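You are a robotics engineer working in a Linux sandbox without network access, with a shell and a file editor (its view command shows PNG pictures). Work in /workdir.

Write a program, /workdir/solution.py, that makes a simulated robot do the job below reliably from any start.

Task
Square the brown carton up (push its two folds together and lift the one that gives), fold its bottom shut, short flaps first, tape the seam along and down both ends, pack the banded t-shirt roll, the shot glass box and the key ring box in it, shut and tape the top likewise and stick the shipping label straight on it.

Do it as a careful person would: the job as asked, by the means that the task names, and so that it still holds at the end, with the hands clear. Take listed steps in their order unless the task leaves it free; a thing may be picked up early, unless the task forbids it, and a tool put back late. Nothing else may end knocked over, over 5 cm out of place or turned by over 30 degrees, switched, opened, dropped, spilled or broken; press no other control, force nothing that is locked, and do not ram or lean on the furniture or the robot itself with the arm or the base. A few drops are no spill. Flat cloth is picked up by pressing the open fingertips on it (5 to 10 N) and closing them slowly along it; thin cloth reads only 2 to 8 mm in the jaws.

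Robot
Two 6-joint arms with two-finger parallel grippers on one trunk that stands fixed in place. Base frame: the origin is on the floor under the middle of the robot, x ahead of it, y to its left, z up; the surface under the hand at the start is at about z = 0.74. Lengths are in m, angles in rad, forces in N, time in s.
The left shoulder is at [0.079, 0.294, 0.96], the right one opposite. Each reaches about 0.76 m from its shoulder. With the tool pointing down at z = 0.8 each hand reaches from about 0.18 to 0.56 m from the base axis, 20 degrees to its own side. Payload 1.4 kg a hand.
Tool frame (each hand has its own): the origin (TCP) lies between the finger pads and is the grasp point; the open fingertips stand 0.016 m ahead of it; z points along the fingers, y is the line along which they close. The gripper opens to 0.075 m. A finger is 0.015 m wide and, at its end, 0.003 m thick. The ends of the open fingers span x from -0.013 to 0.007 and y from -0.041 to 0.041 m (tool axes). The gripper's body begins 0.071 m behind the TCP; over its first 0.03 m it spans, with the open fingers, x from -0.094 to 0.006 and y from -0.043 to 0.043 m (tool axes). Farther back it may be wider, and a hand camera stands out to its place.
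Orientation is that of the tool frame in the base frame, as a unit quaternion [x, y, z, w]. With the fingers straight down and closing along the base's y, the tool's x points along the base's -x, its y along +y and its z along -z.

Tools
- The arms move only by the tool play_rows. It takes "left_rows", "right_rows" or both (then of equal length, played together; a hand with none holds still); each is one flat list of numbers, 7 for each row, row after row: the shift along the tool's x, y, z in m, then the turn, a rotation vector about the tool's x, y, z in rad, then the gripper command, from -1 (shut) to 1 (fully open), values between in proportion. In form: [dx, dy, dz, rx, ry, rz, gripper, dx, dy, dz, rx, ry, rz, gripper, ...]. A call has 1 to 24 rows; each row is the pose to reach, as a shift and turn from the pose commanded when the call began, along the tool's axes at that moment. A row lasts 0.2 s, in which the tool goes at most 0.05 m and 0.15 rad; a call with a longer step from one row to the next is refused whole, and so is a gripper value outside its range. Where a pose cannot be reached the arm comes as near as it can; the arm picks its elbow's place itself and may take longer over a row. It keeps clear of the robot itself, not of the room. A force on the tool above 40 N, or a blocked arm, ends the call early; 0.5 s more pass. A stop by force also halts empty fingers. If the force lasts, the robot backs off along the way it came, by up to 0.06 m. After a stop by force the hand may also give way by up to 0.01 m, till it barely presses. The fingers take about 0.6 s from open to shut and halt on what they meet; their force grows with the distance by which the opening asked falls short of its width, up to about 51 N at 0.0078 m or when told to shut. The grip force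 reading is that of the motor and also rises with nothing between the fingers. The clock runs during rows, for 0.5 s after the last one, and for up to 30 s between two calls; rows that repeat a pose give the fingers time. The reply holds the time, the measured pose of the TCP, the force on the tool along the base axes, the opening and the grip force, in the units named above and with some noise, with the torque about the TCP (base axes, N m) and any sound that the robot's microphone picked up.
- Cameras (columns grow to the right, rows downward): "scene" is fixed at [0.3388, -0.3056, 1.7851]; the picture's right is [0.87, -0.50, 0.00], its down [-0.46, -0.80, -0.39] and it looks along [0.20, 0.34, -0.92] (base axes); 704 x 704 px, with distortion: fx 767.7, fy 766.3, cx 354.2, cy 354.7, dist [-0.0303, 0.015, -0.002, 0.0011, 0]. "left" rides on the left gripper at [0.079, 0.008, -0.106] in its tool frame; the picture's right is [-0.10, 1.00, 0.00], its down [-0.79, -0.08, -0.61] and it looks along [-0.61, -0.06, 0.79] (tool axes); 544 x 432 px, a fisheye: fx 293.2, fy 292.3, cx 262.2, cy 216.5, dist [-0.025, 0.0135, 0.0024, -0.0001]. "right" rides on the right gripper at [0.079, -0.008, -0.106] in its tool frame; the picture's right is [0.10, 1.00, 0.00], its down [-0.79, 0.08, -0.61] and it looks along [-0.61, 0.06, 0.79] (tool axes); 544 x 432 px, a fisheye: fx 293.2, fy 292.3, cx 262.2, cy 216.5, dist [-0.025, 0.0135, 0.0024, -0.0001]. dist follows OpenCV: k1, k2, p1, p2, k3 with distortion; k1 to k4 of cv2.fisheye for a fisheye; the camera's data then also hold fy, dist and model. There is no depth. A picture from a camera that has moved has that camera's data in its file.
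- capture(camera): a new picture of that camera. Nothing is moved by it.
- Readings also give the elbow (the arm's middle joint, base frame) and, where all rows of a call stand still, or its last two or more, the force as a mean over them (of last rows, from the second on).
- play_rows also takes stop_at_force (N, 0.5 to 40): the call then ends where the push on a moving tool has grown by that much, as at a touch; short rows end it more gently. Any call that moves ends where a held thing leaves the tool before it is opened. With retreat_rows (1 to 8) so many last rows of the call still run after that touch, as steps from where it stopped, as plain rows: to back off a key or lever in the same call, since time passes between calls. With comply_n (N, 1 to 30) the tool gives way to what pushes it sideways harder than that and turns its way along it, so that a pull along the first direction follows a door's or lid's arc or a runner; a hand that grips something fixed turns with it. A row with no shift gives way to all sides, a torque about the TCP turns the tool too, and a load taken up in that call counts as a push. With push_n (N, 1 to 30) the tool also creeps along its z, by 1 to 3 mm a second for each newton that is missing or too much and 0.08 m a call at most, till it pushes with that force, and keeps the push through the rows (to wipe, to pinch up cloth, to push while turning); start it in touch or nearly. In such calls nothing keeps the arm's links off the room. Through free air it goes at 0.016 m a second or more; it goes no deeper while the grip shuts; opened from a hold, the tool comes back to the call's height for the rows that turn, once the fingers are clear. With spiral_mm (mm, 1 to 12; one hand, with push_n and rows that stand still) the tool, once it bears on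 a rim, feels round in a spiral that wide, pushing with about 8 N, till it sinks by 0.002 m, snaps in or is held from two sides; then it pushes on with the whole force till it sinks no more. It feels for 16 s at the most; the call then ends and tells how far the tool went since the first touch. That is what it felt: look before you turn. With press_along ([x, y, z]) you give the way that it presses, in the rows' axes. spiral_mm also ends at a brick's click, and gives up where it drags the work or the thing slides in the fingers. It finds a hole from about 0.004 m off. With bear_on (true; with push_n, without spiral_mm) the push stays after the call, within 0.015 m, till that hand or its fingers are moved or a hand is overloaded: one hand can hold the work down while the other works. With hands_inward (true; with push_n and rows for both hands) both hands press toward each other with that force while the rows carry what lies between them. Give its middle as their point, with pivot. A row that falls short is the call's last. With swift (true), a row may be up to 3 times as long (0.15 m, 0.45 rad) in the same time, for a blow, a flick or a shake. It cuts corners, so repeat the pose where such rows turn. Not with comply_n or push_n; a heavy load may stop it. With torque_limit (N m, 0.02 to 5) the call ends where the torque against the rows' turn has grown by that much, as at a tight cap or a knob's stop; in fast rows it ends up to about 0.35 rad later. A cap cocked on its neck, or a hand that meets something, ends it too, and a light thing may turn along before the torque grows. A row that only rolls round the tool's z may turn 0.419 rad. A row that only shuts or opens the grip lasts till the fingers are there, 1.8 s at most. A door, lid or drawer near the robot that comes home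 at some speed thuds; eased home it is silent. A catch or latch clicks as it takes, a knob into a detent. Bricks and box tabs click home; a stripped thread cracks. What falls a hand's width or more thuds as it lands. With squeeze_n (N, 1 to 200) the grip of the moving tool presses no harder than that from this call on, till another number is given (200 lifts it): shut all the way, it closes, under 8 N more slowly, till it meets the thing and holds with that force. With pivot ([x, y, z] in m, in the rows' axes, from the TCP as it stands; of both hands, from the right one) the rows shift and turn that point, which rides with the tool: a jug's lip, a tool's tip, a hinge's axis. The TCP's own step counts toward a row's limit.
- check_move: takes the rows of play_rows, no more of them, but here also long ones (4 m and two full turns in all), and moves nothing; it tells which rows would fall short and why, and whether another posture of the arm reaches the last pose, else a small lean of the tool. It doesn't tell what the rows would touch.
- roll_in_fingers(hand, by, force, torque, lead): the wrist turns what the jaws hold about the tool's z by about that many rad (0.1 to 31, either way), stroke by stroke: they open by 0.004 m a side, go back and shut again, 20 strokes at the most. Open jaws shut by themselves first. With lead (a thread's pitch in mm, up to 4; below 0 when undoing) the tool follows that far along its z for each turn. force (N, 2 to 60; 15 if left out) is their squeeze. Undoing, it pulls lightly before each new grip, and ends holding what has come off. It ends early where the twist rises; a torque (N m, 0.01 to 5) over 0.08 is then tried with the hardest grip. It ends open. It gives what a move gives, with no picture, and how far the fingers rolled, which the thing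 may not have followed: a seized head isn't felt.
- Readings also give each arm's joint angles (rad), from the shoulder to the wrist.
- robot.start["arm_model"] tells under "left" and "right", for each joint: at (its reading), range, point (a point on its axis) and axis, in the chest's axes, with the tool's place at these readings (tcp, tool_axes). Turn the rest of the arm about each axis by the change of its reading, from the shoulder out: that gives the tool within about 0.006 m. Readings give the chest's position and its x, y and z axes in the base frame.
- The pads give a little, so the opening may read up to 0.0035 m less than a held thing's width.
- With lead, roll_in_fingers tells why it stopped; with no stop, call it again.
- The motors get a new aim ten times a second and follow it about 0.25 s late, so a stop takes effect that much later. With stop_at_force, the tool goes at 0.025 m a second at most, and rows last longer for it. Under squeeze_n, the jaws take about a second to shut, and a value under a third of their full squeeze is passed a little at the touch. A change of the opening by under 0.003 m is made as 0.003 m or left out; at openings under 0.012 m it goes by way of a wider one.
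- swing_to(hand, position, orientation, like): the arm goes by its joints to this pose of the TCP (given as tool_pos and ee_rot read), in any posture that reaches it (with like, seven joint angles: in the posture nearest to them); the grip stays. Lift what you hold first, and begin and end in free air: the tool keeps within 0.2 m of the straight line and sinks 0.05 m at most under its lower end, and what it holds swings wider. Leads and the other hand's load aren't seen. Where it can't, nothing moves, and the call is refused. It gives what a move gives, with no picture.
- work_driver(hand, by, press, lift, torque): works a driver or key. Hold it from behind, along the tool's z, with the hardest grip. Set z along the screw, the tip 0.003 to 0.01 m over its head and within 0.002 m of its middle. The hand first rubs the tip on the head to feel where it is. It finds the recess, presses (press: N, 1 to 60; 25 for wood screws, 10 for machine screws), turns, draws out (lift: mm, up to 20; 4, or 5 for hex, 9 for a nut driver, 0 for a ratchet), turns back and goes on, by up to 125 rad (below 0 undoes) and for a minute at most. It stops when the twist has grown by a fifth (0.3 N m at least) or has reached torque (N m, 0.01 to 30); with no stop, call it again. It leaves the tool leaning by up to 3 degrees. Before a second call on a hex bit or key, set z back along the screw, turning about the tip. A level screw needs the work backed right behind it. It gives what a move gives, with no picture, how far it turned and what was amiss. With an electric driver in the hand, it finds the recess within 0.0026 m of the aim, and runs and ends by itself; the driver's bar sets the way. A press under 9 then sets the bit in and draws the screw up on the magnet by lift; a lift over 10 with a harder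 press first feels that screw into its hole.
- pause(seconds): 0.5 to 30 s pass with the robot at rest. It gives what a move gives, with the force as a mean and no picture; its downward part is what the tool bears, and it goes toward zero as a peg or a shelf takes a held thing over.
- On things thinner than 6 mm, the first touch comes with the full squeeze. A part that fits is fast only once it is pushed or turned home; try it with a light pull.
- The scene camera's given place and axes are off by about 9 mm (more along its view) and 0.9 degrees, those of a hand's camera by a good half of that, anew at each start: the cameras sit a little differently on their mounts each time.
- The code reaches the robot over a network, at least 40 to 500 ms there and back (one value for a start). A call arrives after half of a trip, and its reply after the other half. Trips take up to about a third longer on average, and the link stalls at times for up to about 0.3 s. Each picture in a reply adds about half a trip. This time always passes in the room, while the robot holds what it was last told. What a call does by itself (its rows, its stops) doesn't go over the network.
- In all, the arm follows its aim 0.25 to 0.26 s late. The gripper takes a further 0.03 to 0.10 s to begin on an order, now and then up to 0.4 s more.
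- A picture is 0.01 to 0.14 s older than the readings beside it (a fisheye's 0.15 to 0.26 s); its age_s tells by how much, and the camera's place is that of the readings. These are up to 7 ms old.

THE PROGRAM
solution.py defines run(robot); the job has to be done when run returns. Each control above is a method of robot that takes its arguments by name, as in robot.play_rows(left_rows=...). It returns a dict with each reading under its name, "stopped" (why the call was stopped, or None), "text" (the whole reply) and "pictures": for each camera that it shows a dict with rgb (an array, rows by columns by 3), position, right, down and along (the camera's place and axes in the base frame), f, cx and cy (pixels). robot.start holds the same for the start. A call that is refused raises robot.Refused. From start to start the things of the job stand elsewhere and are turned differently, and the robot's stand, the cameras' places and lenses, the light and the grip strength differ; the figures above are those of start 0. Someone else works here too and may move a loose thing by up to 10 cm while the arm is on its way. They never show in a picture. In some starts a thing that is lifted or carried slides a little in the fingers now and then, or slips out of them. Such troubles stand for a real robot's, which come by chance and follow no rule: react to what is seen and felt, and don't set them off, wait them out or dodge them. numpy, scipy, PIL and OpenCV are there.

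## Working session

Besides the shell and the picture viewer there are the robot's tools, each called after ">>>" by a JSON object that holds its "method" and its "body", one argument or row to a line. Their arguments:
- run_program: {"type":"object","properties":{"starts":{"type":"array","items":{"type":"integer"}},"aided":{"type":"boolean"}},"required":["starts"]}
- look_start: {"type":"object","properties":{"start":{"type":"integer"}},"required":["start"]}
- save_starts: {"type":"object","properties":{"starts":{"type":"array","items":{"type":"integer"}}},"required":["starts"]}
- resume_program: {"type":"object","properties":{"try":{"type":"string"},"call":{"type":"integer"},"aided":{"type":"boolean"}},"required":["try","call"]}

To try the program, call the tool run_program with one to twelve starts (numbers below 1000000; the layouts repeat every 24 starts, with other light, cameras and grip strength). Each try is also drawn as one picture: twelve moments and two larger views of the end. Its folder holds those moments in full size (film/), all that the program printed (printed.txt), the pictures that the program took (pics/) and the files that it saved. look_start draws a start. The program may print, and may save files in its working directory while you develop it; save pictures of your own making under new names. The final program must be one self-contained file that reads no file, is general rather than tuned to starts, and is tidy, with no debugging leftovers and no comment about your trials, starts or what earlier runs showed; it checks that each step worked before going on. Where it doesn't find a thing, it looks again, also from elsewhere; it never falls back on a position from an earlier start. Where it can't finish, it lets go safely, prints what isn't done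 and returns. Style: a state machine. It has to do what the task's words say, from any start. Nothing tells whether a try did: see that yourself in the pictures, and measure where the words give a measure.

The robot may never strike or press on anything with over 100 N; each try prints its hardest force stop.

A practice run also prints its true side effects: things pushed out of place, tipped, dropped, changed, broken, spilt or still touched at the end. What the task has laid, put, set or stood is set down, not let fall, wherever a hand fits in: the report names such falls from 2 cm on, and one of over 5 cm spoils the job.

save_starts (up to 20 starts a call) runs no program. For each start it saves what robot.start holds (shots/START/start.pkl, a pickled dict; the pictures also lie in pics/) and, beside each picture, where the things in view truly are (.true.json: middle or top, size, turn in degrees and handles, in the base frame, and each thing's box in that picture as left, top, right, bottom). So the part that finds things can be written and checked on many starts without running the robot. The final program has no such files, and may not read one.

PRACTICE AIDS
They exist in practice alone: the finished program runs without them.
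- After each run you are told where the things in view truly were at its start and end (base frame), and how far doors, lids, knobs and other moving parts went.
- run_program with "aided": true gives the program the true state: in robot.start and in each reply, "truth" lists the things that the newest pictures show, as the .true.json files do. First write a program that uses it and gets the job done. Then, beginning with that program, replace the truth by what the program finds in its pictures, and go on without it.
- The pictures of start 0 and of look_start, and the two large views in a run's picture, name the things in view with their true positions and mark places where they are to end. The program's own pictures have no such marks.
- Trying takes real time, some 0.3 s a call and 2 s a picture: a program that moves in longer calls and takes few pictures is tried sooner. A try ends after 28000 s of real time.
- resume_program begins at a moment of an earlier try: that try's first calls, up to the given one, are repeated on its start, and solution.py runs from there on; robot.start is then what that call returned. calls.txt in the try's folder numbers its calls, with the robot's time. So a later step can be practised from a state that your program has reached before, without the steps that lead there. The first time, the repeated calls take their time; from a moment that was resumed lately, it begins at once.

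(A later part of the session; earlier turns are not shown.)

```bash
cd /workdir; cat src/5_eyes_carton.py; cat src/7_bench.py
```

```text
# ------------------------------------------------------------------------------------------------- seeing the carton

FOLDINGS = ((0, 0, 0, 0), (48, 0, 48, 0), (87, 42, 87, 0), (87, 50, 87, 50), (90, 90, 90, 90))


def boards(carton):
    """The four flaps at the worked end, the four at the other and the four walls, each as a corner and two sides."""
    ends, found = (carton, carton.reversed()), []
    for end, k in itertools.product(ends, range(4)):
        found.append((end.flap(k), 0.105 if k in LONG_FLAPS else 0.073, FLAP))
    for k in range(4):
        found.append((carton.hinge(k), *((0.105, -0.102) if k in LONG_FLAPS else (0.075, -0.094))))
    return np.array([(T[:3, 3] - half * T[:3, 0], 2 * half * T[:3, 0], height * T[:3, 2]) for T, half, height in found])


def edge_points(shapes):
    """Points along the boards' edges and the steps between them, by board, edge (crease, free edge, both sides) and point."""
    corner, u, v = np.moveaxis(shapes, 1, 0)
    starts, sides = np.stack([corner, corner + v, corner, corner + u], 1), np.stack([u, u, v, v], 1)
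    points = starts[:, :, None] + sides[:, :, None] * ((np.arange(8) + 0.5) / 8)[:, None]
    return points, np.broadcast_to(sides[:, :, None] / 8, points.shape)


def first_hit(eye, points, shapes):
    """Where the rays to the points first meet one of the boards, as a share of their length."""
    corner, u, v = np.moveaxis(shapes, 1, 0)
    local = np.linalg.inv(np.stack([u, v, np.cross(u, v)], -1))
    start, rays = np.einsum("bij,bj->bi", local, eye - corner), np.einsum("bij,nj->nbi", local, points - eye)
    share = -start[:, 2] / (rays[..., 2] + 1e-12)
    inside = (np.abs(start[:, :2] + share[..., None] * rays[..., :2] - 0.5) < 0.51).all(-1)
    return np.where(inside & (share > 0), share, np.inf).min(1)


def seam_taped(view, carton):
    """The share of the seam, as far as it is in sight, that shows amber between the two long flaps."""
    points = apply(carton.frame, grid(np.linspace(-0.098, 0.098, 25), (-0.045, -0.01, 0.01, 0.045), [HALF_HIGH])).reshape(-1, 4, 3)
    brown, shown = view.sample(view.brown, points), view.shows(points).all(1)
    return float(np.mean((brown[:, 1:3].min(1) - brown[:, ::3].max(1) > 0.25)[shown])) if shown.sum() > 8 else 0.0


def card_map(view, carton):
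    """For each pixel, how much it looks like card in the open: browner than the table around and not much darker."""
    ring = apply(level(*carton.frame[:2, 3], TABLE, 0), [0.22 * heading(a) for a in range(0, 360, 10)])
    ring = ring[view.shows(ring)] if view.shows(ring).any() else ring
    light, brown = view.tones[..., 0] - np.percentile(view.sample(view.tones, ring)[:, 0], 60), view.brown - np.median(view.sample(view.brown, ring))
    return np.clip(np.minimum((light + 1.3) / 0.3, (brown - 0.1) / 0.25), 0, 1).astype(np.float32)


def misfit(view, carton, card):
    """A cost for the area where the picture has no card though a flap should show, or has it though the floor should."""
    if not carton.standing:
        return 0.0
    patches = [(carton.flap(k) @ pose([0, -0.002, FLAP / 2], rot(X, 90)), 0.065, 0.03, 1) for k in range(4)]
    patches.append((level(*carton.frame[:2, 3], TABLE + 0.012, yaw_of(carton.frame)), 0.085, 0.055, 0))
    shapes, area = boards(carton), 0.0
    for T, half_length, half_width, wanted in patches:
        points = apply(T, grid(np.linspace(-half_length, half_length, 7), np.linspace(-half_width, half_width, 5), [0]))
        shown = (first_hit(view.eye, points, shapes) > 0.998) & view.shows(points)
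        area += max(unit(view.eye - T[:3, 3]) @ T[:3, 2], 0) * 0.011 * np.mean(shown * np.abs(wanted - view.sample(card, points)))
    return 30 * area


class Sketch:
    """The edges that a carton would show in a view, and how the picture changes across each of them."""

    OFFSETS = np.linspace(-0.016, 0.016, 33)

    def __init__(self, view, carton):
        self.view, self.carton, shapes = view, carton, boards(carton)
        points, steps = edge_points(shapes)
        marked, cut, faint = np.zeros((3, *points.shape[:3]), bool)
        marked[:8, 1:], cut[:8, 1] = True, True
        faint[:8, 2:], faint[4:8], faint[:4, 1] = True, carton.standing, np.array(carton.flaps)[:, None] > 89
        normals, lengthwise = (np.repeat(unit(v), 32, 0) for v in (np.cross(shapes[:, 1], shapes[:, 2]), shapes[:, 2]))
        points, steps = points.reshape(-1, 3), steps.reshape(-1, 3)
        if carton.standing:
            shapes = np.vstack([shapes, [(shapes[6, 0] * [1, 1, 0] + TABLE * UP, shapes[6, 1], shapes[4, 0] + shapes[4, 1] - shapes[6, 0])]])
        rays = unit(points - view.eye)
        across = np.cross(steps, rays) + 1e-9
        free = [np.isinf(first_hit(view.eye, points + side * 0.004 * unit(across), shapes)) for side in (1, -1)]
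        in_front = (1 - first_hit(view.eye, points, shapes)) * np.linalg.norm(points - view.eye, axis=1) < 0.003
        self.used = used = np.flatnonzero(in_front & (marked.ravel() | free[0] | free[1]) & view.shows(points))
        self.rim, self.cut = (free[0] != free[1])[used], (cut.ravel() & ((lengthwise * rays).sum(1) < -0.5))[used]
        self.needed = self.rim | ~faint.ravel()[used]
        self.across, self.steps = unit(across[used]) * np.where(free[0][used], 1, -1)[:, None], steps[used]
        thickness = (self.rim & ~self.cut) * BOARD / 2 * np.abs((self.across * normals[used]).sum(1))
        self.points, lengths = points[used] + self.across * thickness[:, None], np.linalg.norm(across[used], axis=1)
        # Edges that fall on the same line in the picture share its worth.
        gaps = (rays[used] - rays[used, None]) * np.linalg.norm(self.points - view.eye, axis=1)[:, None, None]
        aside = (gaps * self.across[:, None]).sum(-1)
        lengthways = np.sqrt(np.maximum((gaps ** 2).sum(-1) - aside ** 2, 0))
        overlap = np.clip((lengths + lengths[:, None]) / 2 - lengthways, 0, np.minimum(lengths, lengths[:, None]))
        self.lengths = lengths ** 2 / (overlap * np.clip(2 - np.abs(aside) / 0.003, 0, 1) * (self.across @ self.across.T) ** 2).sum(1)

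    def strengths(self, offsets):
        """For each point and offset across its edge, how clear an edge shows there, from 0 to 1. The outline parts brown
        from grey, a cut edge shows its dark flutes, and any other edge is a step in brightness."""
        def tones_at(shift):
            points = self.points[:, None] + (offsets + shift)[:, None] * self.across[:, None]
            return np.moveaxis(self.view.sample(self.view.tones, points + np.linspace(-0.4, 0.4, 6)[:, None, None, None] * self.steps[:, None]).mean(0), -1, 0)

        (light_in, red_in, yellow_in), (light_out, red_out, yellow_out) = tones_at(-0.0015), tones_at(0.0015)
        fall, step = yellow_in - yellow_out + (red_in - red_out) / 2, np.abs(light_in - light_out)
        beside = np.array([tones_at(-0.0035)[0], tones_at(0.0035)[0]])
        flutes = 0.75 * beside.min(0) + 0.25 * beside.max(0) - tones_at(0)[0]
        strength = np.maximum(np.where(self.rim[:, None], fall / 0.22, step / 0.2), 0)
        strength = np.where(self.cut[:, None], np.maximum(0.4 * strength, flutes / 0.12), strength)
        return strength ** 2 / (1 + strength ** 2)

    def support(self, least=0.3):
        """The length of the edges that the picture bears out, less a cost for those that should show and do not, and the
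        share of these that do."""
        needed = self.lengths * self.needed
        if needed.sum() < least:
            return -1.0, 0.0
        clear = self.strengths(np.array([-0.0015, 0, 0.0015])).max(1)
        return np.where(self.needed, clear - 0.4, np.maximum(clear - 0.4, 0)) @ self.lengths, clear @ needed / needed.sum()

    def placed_best(self, reach, turn):
        """The carton shifted and turned, within the limits, to where its outline best parts brown from grey."""
        F, rim = self.carton.frame, np.flatnonzero(self.rim)[::2]
        shifts = np.arange(-reach, reach + 0.001, 0.01)
        spots, brown = grid(F[0, 3] + shifts, F[1, 3] + shifts, np.arange(-turn, turn + 1, 6)), self.view.brown
        inner, outer = (self.view.sample(brown, placed(self.points[rim] + side * self.across[rim] - F[:3, 3] * [1, 1, 0], spots)) for side in (-0.008, 0.008))
        x, y, yaw = spots[np.argmax(np.clip(inner - outer, -0.2, 0.6) @ self.lengths[rim] - 0.1 * np.linalg.norm(spots[:, :2] - F[:2, 3], axis=1))]
        return self.carton.at(pose([x, y, F[2, 3]], rot(UP, yaw) @ F[:3, :3]))

    def fitted(self, blur):
        """The carton changed a little, so that its edges fall on those in the picture that are within about `blur`."""
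        carton, F = self.carton, self.carton.frame
        shut, stiff = min(carton.flaps) >= 90, carton.shear > 85 or min(carton.under) >= 90
        spread = np.array([0.02, 0.02, 10, 0.5 if shut or stiff else 10, *[5 if carton.standing and not shut else 0.3] * 4])

        def changed(dx, dy, turn, shear, *flaps):
            spot = F[0, 3] + dx, F[1, 3] + dy, yaw_of(F) + turn
            frame = level(*spot[:2], F[2, 3], spot[2]) if carton.standing else lying(*spot, carton.shear + shear).frame
            return Carton(frame, min(carton.shear + shear, FLAT_SHEAR + 1), tuple(np.clip(np.add(carton.flaps, flaps), -30, 91).tolist()), carton.under)

        shapes = [edge_points(boards(changed(*change)))[0].reshape(-1, 3)[self.used] for change in np.vstack([np.zeros(8), -0.02 * np.diag(spread)])]
        slopes = np.column_stack([((shapes[0] - shape) * self.across).sum(1) / 0.02 for shape in shapes[1:]])
        strengths, change = self.strengths(self.OFFSETS) ** 2, np.zeros(8)
        unbent = np.array([0, 0, 0, 0, *(-angle * (abs(angle) < 14) for angle in carton.flaps)]) / spread
        for width in np.geomspace(blur, 0.0012, 12):
            pull = strengths * np.exp(-0.5 * ((self.OFFSETS - (slopes @ change)[:, None]) / width) ** 2)
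            weights = self.lengths * pull.sum(1) / (pull.sum(1) + 0.4) / 0.02 / width ** 2
            targets = pull @ self.OFFSETS / (pull.sum(1) + 1e-9)
            change = np.linalg.solve(slopes.T * weights @ slopes + 3 * np.eye(8), slopes.T @ (weights * targets) + 3 * unbent)
        return changed(*change * spread)


def match_carton(view, guess, reach, turn):
    """Fits a carton to a view. Returns how well it matches, the share of its edges that show, and the carton."""
    sketch = Sketch(view, guess)
    if sketch.lengths[sketch.rim].sum() < 0.25:
        return -1.0, 0.0, guess
    carton = Sketch(view, sketch.placed_best(reach, turn)).fitted(0.007)
    card = card_map(view, carton)

    def worth(k, angle):
        folded = carton.folded(k, angle)
        return Sketch(view, folded).support()[0] - misfit(view, folded, card) + 0.05 * np.exp(-((angle - guess.flaps[k]) / 20) ** 2)

    for blur in (0.004, 0.002):
        if min(guess.flaps) > 75 and seam_taped(view, carton) > 0.25:
            carton = replace(carton, flaps=(90.0,) * 4)
        elif carton.standing:
            for k in LONG_FLAPS + SHORT_FLAPS:
                over = max(carton.flaps[i] for i in LONG_FLAPS) * (k in SHORT_FLAPS)
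                angles = [84 + over / 15] if over > 20 else [carton.flaps[k], *range(-9, 91, 3)]
                carton = carton.folded(k, max(angles, key=lambda angle: worth(k, angle)))
        carton = Sketch(view, carton).fitted(blur)
    score, share = Sketch(view, carton).support()
    return score - misfit(view, carton, card), share, carton


def find_held_shut(view, guess):
    """The carton while a hand holds its flaps down and hides part of it."""
    carton = guess
    for blur in (0.008, 0.004, 0.002):
        carton = replace(Sketch(view, carton).fitted(blur), flaps=guess.flaps)
    return carton if Sketch(view, carton).support(0.18)[1] > 0.4 else None


def find_half_shut(view, guess):
    """The carton with one end taped and the other open, whichever is up."""
    carton = find_carton(view, guess)
    return carton if carton and (max(carton.flaps) < 45 or min(carton.flaps) > 75) else None


def find_carton(view, guess):
    """The carton: about as it is guessed to be, else farther off, else in any other way that it may have come to rest."""
    x, y, yaw = *guess.frame[:2, 3], yaw_of(guess.frame)
    ends = [c.at(level(x, y, TABLE + (HALF_HIGH if min(c.under) > 75 else 0.125), yaw)) for c in (guess, guess.reversed())
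            if min(c.under) > 75 or max(c.under) < 20]
    on_side = [lying(x, y, yaw, shear) for shear in (FLAT_SHEAR, 73, 60, 46, 32, 17, 2, -13) if max(guess.flaps + guess.under) < 20]
    likely, matches = [guess] if guess.standing else on_side, []
    refolded = [replace(guess, flaps=flaps) for flaps in FOLDINGS if guess.standing]
    for shapes, reach, turn, enough in ((likely, 0.04, 18, 0.7), (likely, 0.15, 42, 0.68), (refolded, 0.15, 42, 0.58), (ends + on_side, 0.15, 90, 0.58)):
        matches += [match_carton(view, shape, reach, turn) for shape in shapes]
        _, share, carton = max(matches, key=lambda match: match[0] + 0.04 * (np.abs(np.subtract(match[2].flaps, guess.flaps)).max() < 15))
        if share > enough:
            return carton
    return carton if share > 0.45 and near(carton.frame, guess.frame, 0.025, 10) else None


# ------------------------------------------------------------------------------------------------ looking and handling

Held = namedtuple("Held", "name grip home")
WHOLE_TABLE = grid(np.linspace(0.22, 0.72, 11), np.linspace(-0.42, 0.52, 19), [TABLE + 0.02])
LOOKOUTS = grid((0.32, 0.46, 0.6), (-0.36, -0.18, 0, 0.18, 0.36), [TABLE + 0.02])


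def aside_pose(arm, azimuth):
    """A hand drawn in near its shoulder, swung outward by the azimuth."""
    axes = rot(UP, arm.side * azimuth)
    return pose(arm.base + axes @ [0.24, 0, 0.04], axes @ axes_zx([0.3, 0, -1], -X))


def carried(name, grip):
    """The load of a thing that is held by the given grip."""
    back = inv(grip)
    if name == GUN:
        balls = np.column_stack([apply(back, GUN_BALLS[:, :3]), GUN_BALLS[:, 3]])
        return Load(balls, GUN_WEIGHT, apply(back, GUN_MIDDLE), apply(back, ROLLER))
    length, width, height = GOODS[name].size
    centres = apply(back, grid([(width - length) / 2, 0, (length - width) / 2], [0], [height / 2]))
    return Load(np.column_stack([centres, [0.03] * 3]), 1.0, centres[1])


def jaws_for(name):
    return 0.06 if name == GUN else GOODS[name].size[1] + 0.02


class Bench:
    """What is known of the things on the table, and the ways to find them, take them and put them down."""

    def __init__(self, robot):
        self.rig = Rig(robot)
        self.eyes = Eyes(self.rig)
        self.arms = self.left, self.right = self.rig.arms
        self.carton, self.places, self.clutter, self.view = None, {}, np.zeros(MAP_SHAPE), None

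    def room(self, *skip):
        skip += tuple(arm.held.name for arm in self.arms if arm.held)
        boxes = [b for name, T in self.places.items() if name not in skip for b in thing_boxes(name, T)]
        return Room(boxes + (self.carton.boxes() if self.carton and CARTON not in skip else []), self.clutter)

    def travel(self, arm, goal, width=None, margin=0.02):
        arm.travel(goal, self.room(), width, margin)

    def rest(self, arm, azimuth=0):
        if not near(arm.goal, aside_pose(arm, azimuth), 0.02, 8):
            self.travel(arm, aside_pose(arm, azimuth), margin=0.015)

    def swing_out(self, arm, points=WHOLE_TABLE, liked=55, allowed=0.0):
        """Rests an arm where it hides the least of the points from the scene camera."""
        def cost(azimuth):
            return max(self.eyes.hidden(points, arm, aside_pose(arm, azimuth)), allowed) + 0.0002 * abs(azimuth - liked)

        self.rest(arm, min((a for a in (-15, 0, 20, 40, 55, 70, 85, 100, 115) if a > liked - 20), key=cost))

    def clear_view(self, points, arms, allowed=0.03):
        for arm in arms:
            if self.eyes.hidden(points, arm) > allowed:
                self.swing_out(arm, points, 0, allowed)

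    def peer(self, arm, target):
        """A picture of a place from a hand's camera."""
        def eye(turn, pitch, distance):
            way = heading(arm.bearing(target) + turn)
            along = way * cos(pitch) - UP * sin(pitch)
            return [tip(target - distance * along, axes_zx(along, -way - UP) @ rot(Y, 18), CAMERA_IN_TOOL)]

        options = itertools.product((0, -25, 25), (40, 55, 70, 85, 100), (0.25, 0.3, 0.35))
        best = choose(arm, eye, options, replace(self.room(), other_arm=arm.other.shape()), hand_balls(WIDE_OPEN),
                      lambda turn, pitch, distance: 0.002 * (abs(turn) + abs(pitch - 80)))
        self.travel(arm, eye(*best)[0], WIDE_OPEN)
        return self.eyes.hand(arm)

    def views(self, points, arms):
        """Views of some points: from above, then with the arms swung right out, then from the hands' cameras."""
        if self.eyes.last.outside(points).mean() < 0.5:
            self.clear_view(points, arms)
            yield self.eyes.scene()
            for arm in arms:
                self.swing_out(arm, points)
            yield self.eyes.scene()
        middle = points.mean(0)
        lookouts = LOOKOUTS[np.argsort(np.linalg.norm(LOOKOUTS - middle, axis=1))]
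        for arm in sorted(arms, key=lambda arm: -arm.side * middle[1]):
            for spot in (middle, *lookouts[arm.side * lookouts[:, 1] >= 0]):
                with suppress(Trouble):
                    yield self.peer(arm, spot)
            self.rest(arm, 20)

    def search(self, what, finder, points, arms=None):
        for view in self.views(points, self.arms if arms is None else arms):
            found = finder(view)
            if found is not None:
                self.view = view
                return found
        raise Trouble(f"the {what} is not to be seen")

    def find(self, name, arms=None):
        """Finds a loose thing afresh, near where it was last seen."""
        was = self.places[name]
        points = np.vstack([box_points(b, 3) for b in thing_boxes(name, was)])
        self.places[name] = self.search(name, lambda view: find_thing(view, name, was), points, arms)
        return self.places[name]

    def find_carton(self, arms=None, finder=None):
        guess = self.carton
        points = np.vstack([box_points(b, 3) for b in guess.boxes()])
        self.carton = self.search(CARTON, lambda view: (finder or find_carton)(view, guess), points, arms)
        return self.carton

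    def approach(self, name, arm, pose_for, width, arms=None):
        """Brings a hand to the pose that `pose_for` gives for a thing's place, and makes sure that the thing is still there."""
        for _ in range(3):
            place = self.places[name]
            self.travel(arm, pose_for(place), width, 0.015)
            if still_there(self.eyes.hand(arm), name, place) or still_there(self.eyes.scene(), name, place):
                return place
            if near(self.find(name, arms), place, 0.005, 4):
                self.travel(arm, pose_for(place), width, 0.015)
                return place
        raise Trouble(f"the {name} does not stay in its place")

    def pick_up(self, name, arm, grip_for, arms=None):
        """Takes a thing from the table by the grip that `grip_for` gives for its place, and returns that grip."""
        width, squeeze = (HANDLE_WIDTH, 200) if name == GUN else (GOODS[name].size[1], GOODS[name].squeeze)
        place = self.approach(name, arm, lambda T: backed(T @ grip_for(T), 0.065), jaws_for(name), arms)
        grip = grip_for(place)
        arm.move(place @ grip, step=0.02)
        if arm.at[2, 3] - arm.goal[2, 3] > 0.012 or abs(arm.grip(0, squeeze) - width) > 0.006:
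            raise Trouble(f"the {name} is not in the jaws")
        arm.held, arm.load = Held(name, grip, place), carried(name, grip)
        arm.move(raised(place @ grip, 0.06), step=0.02)
        if arm.opening < width - 0.008:
            raise Trouble(f"the {name} has slipped out")
        return grip

    def set_down(self, arm, place):
        name, T = arm.held.name, place @ arm.held.grip
        self.travel(arm, raised(T, 0.05))
        arm.move(raised(T, 0.003), step=0.015)
        arm.load = Load()
        arm.move(raised(T, -0.002), hold=1)
        arm.grip(jaws_for(name))
        arm.held, self.places[name] = None, place
        arm.move(backed(T, 0.065))

    def draw_clear(self, arm):
        """After a setback: lets go of a flap, and draws the hand off whatever it touches."""
        if arm.held and arm.opening < 0.01:
            name, grip, home = arm.held
            self.places[name], arm.held = level(*(arm.at @ inv(grip))[:2, 3], home[2, 3], yaw_of(home)), None
        arm.move(arm.at, ORIGIN)
        if arm.held:
            ways = [moved(arm.at, [0, arm.side * aside, 0.03]) for aside in (0.02, 0)]
        else:
            arm.load = Load()
            arm.grip(max(arm.opening, 0.035 if arm.pinching else 0.02))
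            ways = [raised(backed(arm.at, back), up) for back, up in ((0.045, 0.015), (0.02, 0.035), (0, 0.04), (0.04, 0))]
        ways = [T for T in ways if arm.reach(T) > 0.03]
        if ways:
            arm.move(ways[0], step=0.015)

    def let_go(self):
        """Draws both hands clear and sets down what they hold."""
        for arm in self.arms:
            with suppress(Trouble):
                self.draw_clear(arm)
        for arm in self.arms:
            if arm.held:
                with suppress(Trouble):
                    self.rest(arm.other)
                with suppress(Trouble):
                    self.set_down(arm, arm.held.home)

    def free_spot(self, name, spots, liked, arm, grips, room):
        """The place for a thing, of the spots (x, y, yaw), that is clear and near the liked one, and where the hand can
        take it by each kind of grip; `grips` lists for each kind the grips that would do."""
        outline = np.vstack([box_points(b, 4) for b in thing_boxes(name, pose())])
        places = np.array([level(x, y, liked[2, 3], yaw) for x, y, yaw in spots])
        points = outline @ np.swapaxes(places[:, :3, :3], 1, 2) + places[:, None, :3, 3]
        clear = np.minimum(room.distances(points).min((1, 2)), points[..., 0].min(1) - TABLE_EDGE + 0.015)
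        cost = 12 * np.maximum(0.025 - clear, 0) + 0.06 * self.eyes.last.outside(points).any(1)
        cost += np.linalg.norm(spots[:, :2] - liked[:2, 3], axis=1) + 0.0005 * np.abs(wrapped(spots[:, 2] - yaw_of(liked)))
        best = np.argsort(cost)[:1500]
        best = best[clear[best] > 0.003]
        if not len(best):
            raise Trouble(f"there is no room for the {name}")
        tool = hand_balls(jaws_for(name))
        eases = np.min([np.max([ease(arm, places[best, None] @ [grip, raised(grip, 0.06), backed(grip, 0.065)], room, tool)
                                for grip in kind], 0) for kind in grips], 0)
        k = np.argmin(cost[best] + 3 * np.maximum(0.2 - eases, 0))
        note("spot", name, spots[best[k]], round(clear[best[k]], 3), round(eases[k], 2))
        return places[best[k]]
```

```bash
cd /workdir; cat dev/tc.py | head -80; cat dev/harness.py; ls runs 2>/dev/null | tail -3; ls; cat dev/build
```

```text
# offline test of find_carton on recorded views
import sys
exec(open('/workdir/dev/lib.py').read())
def cases(*runs):
    seen=set()
    for d in rundirs(*runs):
        for r in records(d):
            if r['kind']=='find_carton' and r['file']:
                g=r['args'][0]; t=tidy_carton(true_carton(r['T'],g))
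                if t is None: continue
                key=(d,r['camera'],tuple(np.round(t.frame[:3,3],3)),tuple(np.round(t.flaps)),round(t.shear),tuple(np.round(r['at']['right'][:3,3],2)),tuple(np.round(r['at']['left'][:3,3],2)))
                if key in seen: continue
                seen.add(key); yield r,g,t
def draw(v,c,im=None,sc=2,h=150):
    s=Sketch(v,c); u0=v.project(c.frame[:3,3]).astype(int); o=np.maximum(u0-h,0)
    im=cv2.resize(v.rgb[o[1]:o[1]+2*h,o[0]:o[0]+2*h],None,fx=sc,fy=sc,interpolation=cv2.INTER_CUBIC)
    st=s.strengths(s.OFFSETS[15:18]).max(1)
    for p,rim,w in zip(v.project(s.points),s.rim,st): cv2.circle(im,tuple(((p-o+0.5)*sc-0.5).round().astype(int).tolist()),2 if rim else 1,(int(255*(1-w)),int(255*w),255*(not rim)),-1)
    return im
def name(r): return '%s:%d %s'%(r['dir'][-11:].split('/')[-1].replace('_start',':'),r['n'],r['state'])


# =============================== DEV HARNESS ===============================
import json, time, pickle, base64, os, sys, traceback
np.set_printoptions(precision=3, suppress=True, linewidth=220)
RESUME, DRY, STOP_AT, USE_TRUTH, CHECKS = None, False, None, set(), True
_log = None
def note(*a):
    global _log
    if DRY: return print("   ", *a)
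    _log = _log or open("log.txt", "a")
    print(*[round(x, 4) if isinstance(x, float) else x for x in a], file=_log, flush=True)
class Counted:
    def __init__(self, robot, n=0):
        self._r = robot; self.n = n; self.start = robot.start; self.Refused = robot.Refused; self.truth = {}; self.truth_list = []
    def __getattr__(self, k):
        f = getattr(self._r, k)
        def call(**kw):
            self.n += 1
            out = f(**kw)
            if k == "capture":
                self.truth_list = out.get("truth") or []
                self.truth = {t["name"].replace("brown carton ", ""): t for t in self.truth_list}
            elif not DRY:
                for l in out["text"].split("\n"):
                    if l and not l.startswith(("time", "left_", "right_", "chest", "left joints", "right joints", "stops so far")): note("   >> #%d" % self.n, l[:130])
                with open("moves.txt", "a") as m:
                    for h in ("left", "right"):
                        if h + "_rows" in kw:
                            A = getattr(JOB, h); T = A.true_pose(pose(out[h + "_tool_pos"], Rotation.from_quat(out[h + "_ee_rot"]).as_matrix()))
                            print("#%d" % self.n, JOB.state, where().split(":")[0], h[0], len(kw[h + "_rows"]) // 7, "at", (1000 * T[:3, 3]).round().astype(int), "F", np.round(out[h + "_force"]).astype(int), "q", np.round(out[h + "_joint angles"], 2), "gap", out[h + "_finger_gap"], *strain(A, kw[h + "_rows"], out, T), file=m)
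            return out
        return call
def strain(A, rows, out, T):
    sent = A.sent @ pose(rows[-7:-4], Rotation.from_rotvec(rows[-4:-1]).as_matrix())
    e = 1000 * (Links(A.side).solve(sent)[0] - np.array(out[A.name + "_joint angles"])[[0, 1, 3, 4, 5, 6]]); d = 1000 * apart(sent, T)[0]
    if np.abs(e).max() <= 70 and d <= 40: return ("miss", round(1000 * apart(T, GOALS[A.name])[0]) if A.name in GOALS else "")
    return ("miss", round(1000 * apart(T, GOALS[A.name])[0]) if A.name in GOALS else "", "STRAIN", e.round().astype(int), round(d)) if np.abs(e).max() > 70 or d > 40 else ()
TRUE_NAME = {"t-shirt roll": "banded t-shirt roll", "shot glass box": "shot glass box", "key ring box": "key ring box", GUN: "red tape gun", LABEL: "shipping label"}
WALLS = ("left", "back", "right", "front")
def true_carton(T, guess=None):
    w = [T[n]["now"] for n in ("left wall", "right wall") if n in T] + [180 - T[n]["now"] for n in ("back wall",) if n in T]
    if not w and guess is None: return None
    def fit(shear):
        c = Carton(np.eye(4), shear); a, b = [], []
        for k, n in enumerate(WALLS):
            p = c.hinge(k)[:3, 3]
            for name, q, key in ((n + " top flap", p, "pivot"), (n + " bottom flap", p * [1, 1, -1], "pivot"), ("brown carton" if k == 3 else n + " wall", p * [1, 1, 0], "centre")):
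                if name in T: a.append(q); b.append(T[name][key])
        a, b = np.array(a), np.array(b)
        if len(a) < 3 or np.linalg.svd(a - a.mean(0))[1][1] < 0.02: return None
        R = Rotation.align_vectors(b - b.mean(0), a - a.mean(0))[0].as_matrix()
        return pose(b.mean(0) - R @ a.mean(0), R)
    if not w and not guess.standing: return None
    shear = w[0] - 90 if w else 0.0
    K = fit(shear)
    if K is None: return None
    c = Carton(K, shear, *[tuple(T.get("%s %s flap" % (n, e), {}).get("now", np.nan) for n in WALLS) for e in ("top", "bottom")])
    if guess is None: return c.reversed()
    half = lambda c: Carton(c.frame @ pose(axes=rot(UP, 180)), c.shear, c.flaps[2:] + c.flaps[:2], c.under[2:] + c.under[:2])
    c = min((c, half(c), c.reversed(), half(c.reversed())), key=lambda c: apart(c.frame, guess.frame)[1])
    fill = lambda a, b: tuple(float(y if np.isnan(x) else x) for x, y in zip(a, b))
    return replace(c, flaps=fill(c.flaps, guess.flaps), under=fill(c.under, guess.under))
def tidy_carton(c):
    if c is None: return None
    F = c.frame
    if c.standing: return c.at(level(*F[:3, 3], yaw_of(F)))
    return lying(*F[:2, 3], yaw_of(F), c.shear)
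def true_thing(T, name, was=None):
    t = T.get(TRUE_NAME[name])
    if t is None: return None
    if name == GUN: return level(*t["handles"][0][:2], GUN_HEIGHT, t["yaw"])
    if name == LABEL: return level(*t["centre"][:2], LABEL_HEIGHT, t["yaw"] + 90)
    yaw = t["yaw"] if was is None else yaw_of(was) + wrapped(t["yaw"] - yaw_of(was), 180)
    return level(*t["centre"][:2], TABLE, yaw)
def true_gun(T, nominal):
    t = T.get("red tape gun")
    if not t: return None
    h, c = np.array(t["handles"][0]), np.array(t["centre"])
    R = Rotation.align_vectors([unit(c - h)], [unit(nominal[:3, :3] @ [0.0935, 0.0175, 0])])[0].as_matrix()
    return pose(h, R @ nominal[:3, :3])
def show_carton(c):
    return "None" if c is None else "c %s yaw %.1f up %.2f shear %.0f flaps %s" % (c.frame[:3, 3], yaw_of(c.frame), c.frame[2, 2], c.shear, np.round(c.flaps))
def show_pose(T): return "None" if T is None else "%s yaw %.1f" % (T[:3, 3], yaw_of(T))
def versus(a, b):
    if isinstance(a, Carton): return "%s shear %.0f flaps %s" % (versus(a.frame, b.frame), a.shear - b.shear, np.round(np.subtract(a.flaps, b.flaps)))
    return "%s %.1f" % ((1000 * (a - b)[:3, 3]).round(1), wrapped(yaw_of(a) - yaw_of(b), 180))
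def plain(x): return ("carton", x.frame, x.shear, x.flaps, x.under) if isinstance(x, Carton) else x
def record(kind, view, *args):
    if DRY: return
    with open("views.pkl", "ab") as f:
        pickle.dump(dict(kind=kind, n=view.n, camera=view.name, state=JOB.state, done=JOB.steps_done, truth=view.truth_list, blockers=view.blockers,
                         correction=inv(view.given) @ view.pose, args=[plain(a) for a in args], at={a.name: a.at for a in JOB.arms}, read={a.name: a.read for a in JOB.arms},
                         opening={a.name: a.opening for a in JOB.arms}, held={a.name: a.held and tuple(a.held) for a in JOB.arms}, places=JOB.places, carton=plain(JOB.carton)), f)
def _tag(view, name):
    r = JOB.rig.robot; view.truth, view.truth_list, view.n, view.name = r.truth, r.truth_list, r.n, name
    record("view", view); return view
_scene, _wrist = Eyes.scene, Eyes.hand
Eyes.scene = lambda self: _tag(_scene(self), "scene")
Eyes.hand = lambda self, arm: _tag(_wrist(self, arm), arm.name)
_still = still_there
def still_there(view, name, place):
    record("still_there", view, name, place)
    spot, likeness = LOOKS[name].fit(view, (*place[:2, 3], yaw_of(place)), 0.4)
    note("  #%d %s still_there" % (view.n, view.name), name, round(likeness, 2), None if spot is None else ((spot - [*place[:2, 3], yaw_of(place)]) * [1000, 1000, 1]).round(1))
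    return DRY or _still(view, name, place)
_real = {n: globals().get(n) for n in ("find_flat", "find_carton", "find_held_shut", "find_thing", "gun_grip", "label_error")}
def _both(key, name, view, args, true, show):
    record(name, view, *args)
    found, t0 = None, time.process_time()
    if _real[name] and key not in USE_TRUTH: found = _real[name](view, *args)
    head = ["  #%d %s %s" % (view.n, view.name, name), *[a for a in args if isinstance(a, str)]]
    if key in USE_TRUTH:
        if not DRY: note(*head, "true:", show(true))
        return true
    note(*head, show(found), *(["| off", versus(found, true)] if true is not None and found is not None and not DRY else []), "(%.1fs)" % (time.process_time() - t0))
    return found
def find_flat(view, *a): return _both("flat", "find_flat", view, a, tidy_carton(true_carton(view.truth)), show_carton)
def find_carton(view, guess, *a): return _both("carton", "find_carton", view, (guess, *a), tidy_carton(true_carton(view.truth, guess)), show_carton)
def find_held_shut(view, guess): return guess if DRY else _both("carton", "find_held_shut", view, (guess,), tidy_carton(true_carton(view.truth, guess)), show_carton)
def find_thing(view, name, was=None, *a): return _both("thing", "find_thing", view, (name, was, *a), true_thing(view.truth, name, was), show_pose)
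def gun_grip(view, tool):
    record("gun_grip", view, tool)
    g = TAPE_GRIP if DRY else _real["gun_grip"](view, tool)
    note("  #%d gun_grip: roller off" % view.n, (1000 * (apply(TAPE_GRIP @ inv(g), ROLLER) - ROLLER)).round(1))
    return g
def label_error(view, frame, *a):
    record("label_error", view, frame, *a)
    return (None if JOB.state == "label" else np.eye(4)) if DRY else _real["label_error"](view, frame, *a)
_seam = seam_taped
def seam_taped(view, carton): return 1.0 if DRY else _seam(view, carton)
def check(tag, S=None):
    if DRY or not CHECKS: return
    view = JOB.eyes.scene(); record("check", view, tag, JOB.carton)
    T = view.truth
    if not T: return note("  check", tag, "#%d" % view.n)
    c = true_carton(T, JOB.carton); extra = ""
    if S is not None and c is not None and JOB.left.held:
        G = true_gun(T, JOB.left.at @ inv(JOB.left.held.grip))
        if G is not None: extra = "true roller %s" % np.round(1000 * apply(inv(raised(c.frame, HALF_HIGH)) @ G, ROLLER))
    note("  check", tag, "#%d" % view.n, show_carton(c), extra)
def where():
    f, out = sys._getframe(), []
    while f and f.f_code.co_name != JOB.state: out.append(f.f_code.co_name); f = f.f_back
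    return "%s:%s" % (f and f.f_lineno, "<".join(n for n in out[2:] if n not in ("go", "move", "play", "_play_dbg", "_ideal", "dry_check"))[-40:])
_play = Rig.play
GOALS = {}
def _play_dbg(self, paths, pushes=None, **o):
    GOALS.update({h.name: p[-1] for h, p in paths.items()})
    for h, p in paths.items():
        r = h.reach(np.array(p))
        if r.min() < 0.02: note("!!REACH", JOB.state, where(), h.name, round(r.min(), 2), h.solve(p[int(np.argmin(r))])[0], p[int(np.argmin(r))][:3, 3])
    if DRY: dry_check(self, paths)
    return _play(self, paths, pushes, **o)
Rig.play = _play_dbg
class Stop(Exception): pass
def snapshot(job):
    d = {k: plain(v) for k, v in vars(job).items() if k not in ("rig", "eyes", "view", "setbacks", "arms", "left", "right")}
    d["clutter"] = job.clutter.astype(np.float16)
    arms = [dict({k: v for k, v in vars(a).items() if k not in ("rig", "other")}, load=tuple(a.load), held=a.held and tuple(a.held)) for a in job.arms]
    v = job.eyes.last
    cam = v and dict(position=v.given[:3, 3], right=v.given[:3, 0], down=v.given[:3, 1], along=v.given[:3, 2], f=v.focal[0], fy=v.focal[1], cx=v.centre[0], cy=v.centre[1], dist=list(v.lens), shape=v.rgb.shape)
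    return dict(n=job.rig.robot.n, job=d, arms=arms, last={k: v for k, v in job.rig.last.items() if k not in ("pictures", "truth", "arm_model")}, cam=cam, numbers=job.eyes.calibration.numbers)
def restore(job, d):
    for k, v in d["job"].items(): setattr(job, k, Carton(*v[1:]) if isinstance(v, tuple) and v and isinstance(v[0], str) and v[0] == "carton" else v)
    job.clutter = job.clutter.astype(float); job.rig.robot.n = d["n"]; job.eyes.calibration = Calibration(d["numbers"])
    for a, v in zip(job.arms, d["arms"]): vars(a).update(v, load=Load(*v["load"]), held=v["held"] and Held(*v["held"]))
    if d["cam"]: job.eyes.last = job.eyes.calibration.correct(View(dict(d["cam"], rgb=np.zeros(d["cam"]["shape"]))))
_step = Job.step
def _step_dbg(self):
    n = self.rig.robot.n
    if not DRY: pickle.dump(snapshot(self), open("ck_%04d_%s.pkl" % (n, self.state), "wb"))
    if STOP_AT and (self.state, self.steps_done) == STOP_AT or self.state == STOP_AT: raise Stop()
    note("== %s #%d t=%.0f" % (self.state, n, self.rig.last["time"]))
    try: _step(self)
    except Trouble as t:
        note("** TROUBLE", self.state, "#%d" % self.rig.robot.n, str(t)[:200], ["%s:%d" % (f.name, f.lineno) for f in traceback.extract_tb(sys.exc_info()[2])][2:5]); self.troubles = getattr(self, "troubles", 0) + 1
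        if self.troubles > MAX_TROUBLES: check("trouble"); raise Stop()
        raise
Job.step = _step_dbg
MAX_TROUBLES = 99
def run(robot):
    global JOB
    counted = Counted(robot)
    if RESUME:
        d = pickle.loads(base64.b64decode(RESUME)); counted.start = dict(d["last"], pictures={"scene": dict(d["cam"], rgb=np.zeros(d["cam"]["shape"]))})
    JOB = Job(counted)
    if RESUME: restore(JOB, d)
    try: JOB.run()
    except Stop: pass
    except Exception: note(traceback.format_exc()); raise
    note("== END", JOB.state, "#%d t=%.0f" % (counted.n, JOB.rig.last["time"]))

def at_state(name):
    global restore
    r = restore
    def restore(job, d): r(job, d); job.state = name
116_start121
116_start122
116_start247
__pycache__
dev
pics
runs
shots
solution.py
src
start0
tmp
x
#!/usr/bin/env python3
# build [run:call] [NAME=value ...]   -> dev solution.py
import sys,glob,base64,py_compile
s="".join(open(f).read() for f in sorted(glob.glob('/workdir/src/*.py')))+open('/workdir/dev/harness.py').read()
for a in sys.argv[1:]:
    if '=' in a: s+=a+"\n"
    elif a.endswith('.py'): s+=open(a).read()
    else:
        r,*st,n=a.split(':'); f=glob.glob('/workdir/runs/%03d_start%s/ck_%04d_*.pkl'%(int(r),st[0] if st else '*',int(n)))[0]
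        s+='RESUME = %r\n'%base64.b64encode(open(f,'rb').read()).decode(); print('resume',f.split('/')[-2],'call',int(n),f.split('/')[-1])
open('/workdir/solution.py','w').write(s); py_compile.compile('/workdir/solution.py',doraise=True)
```

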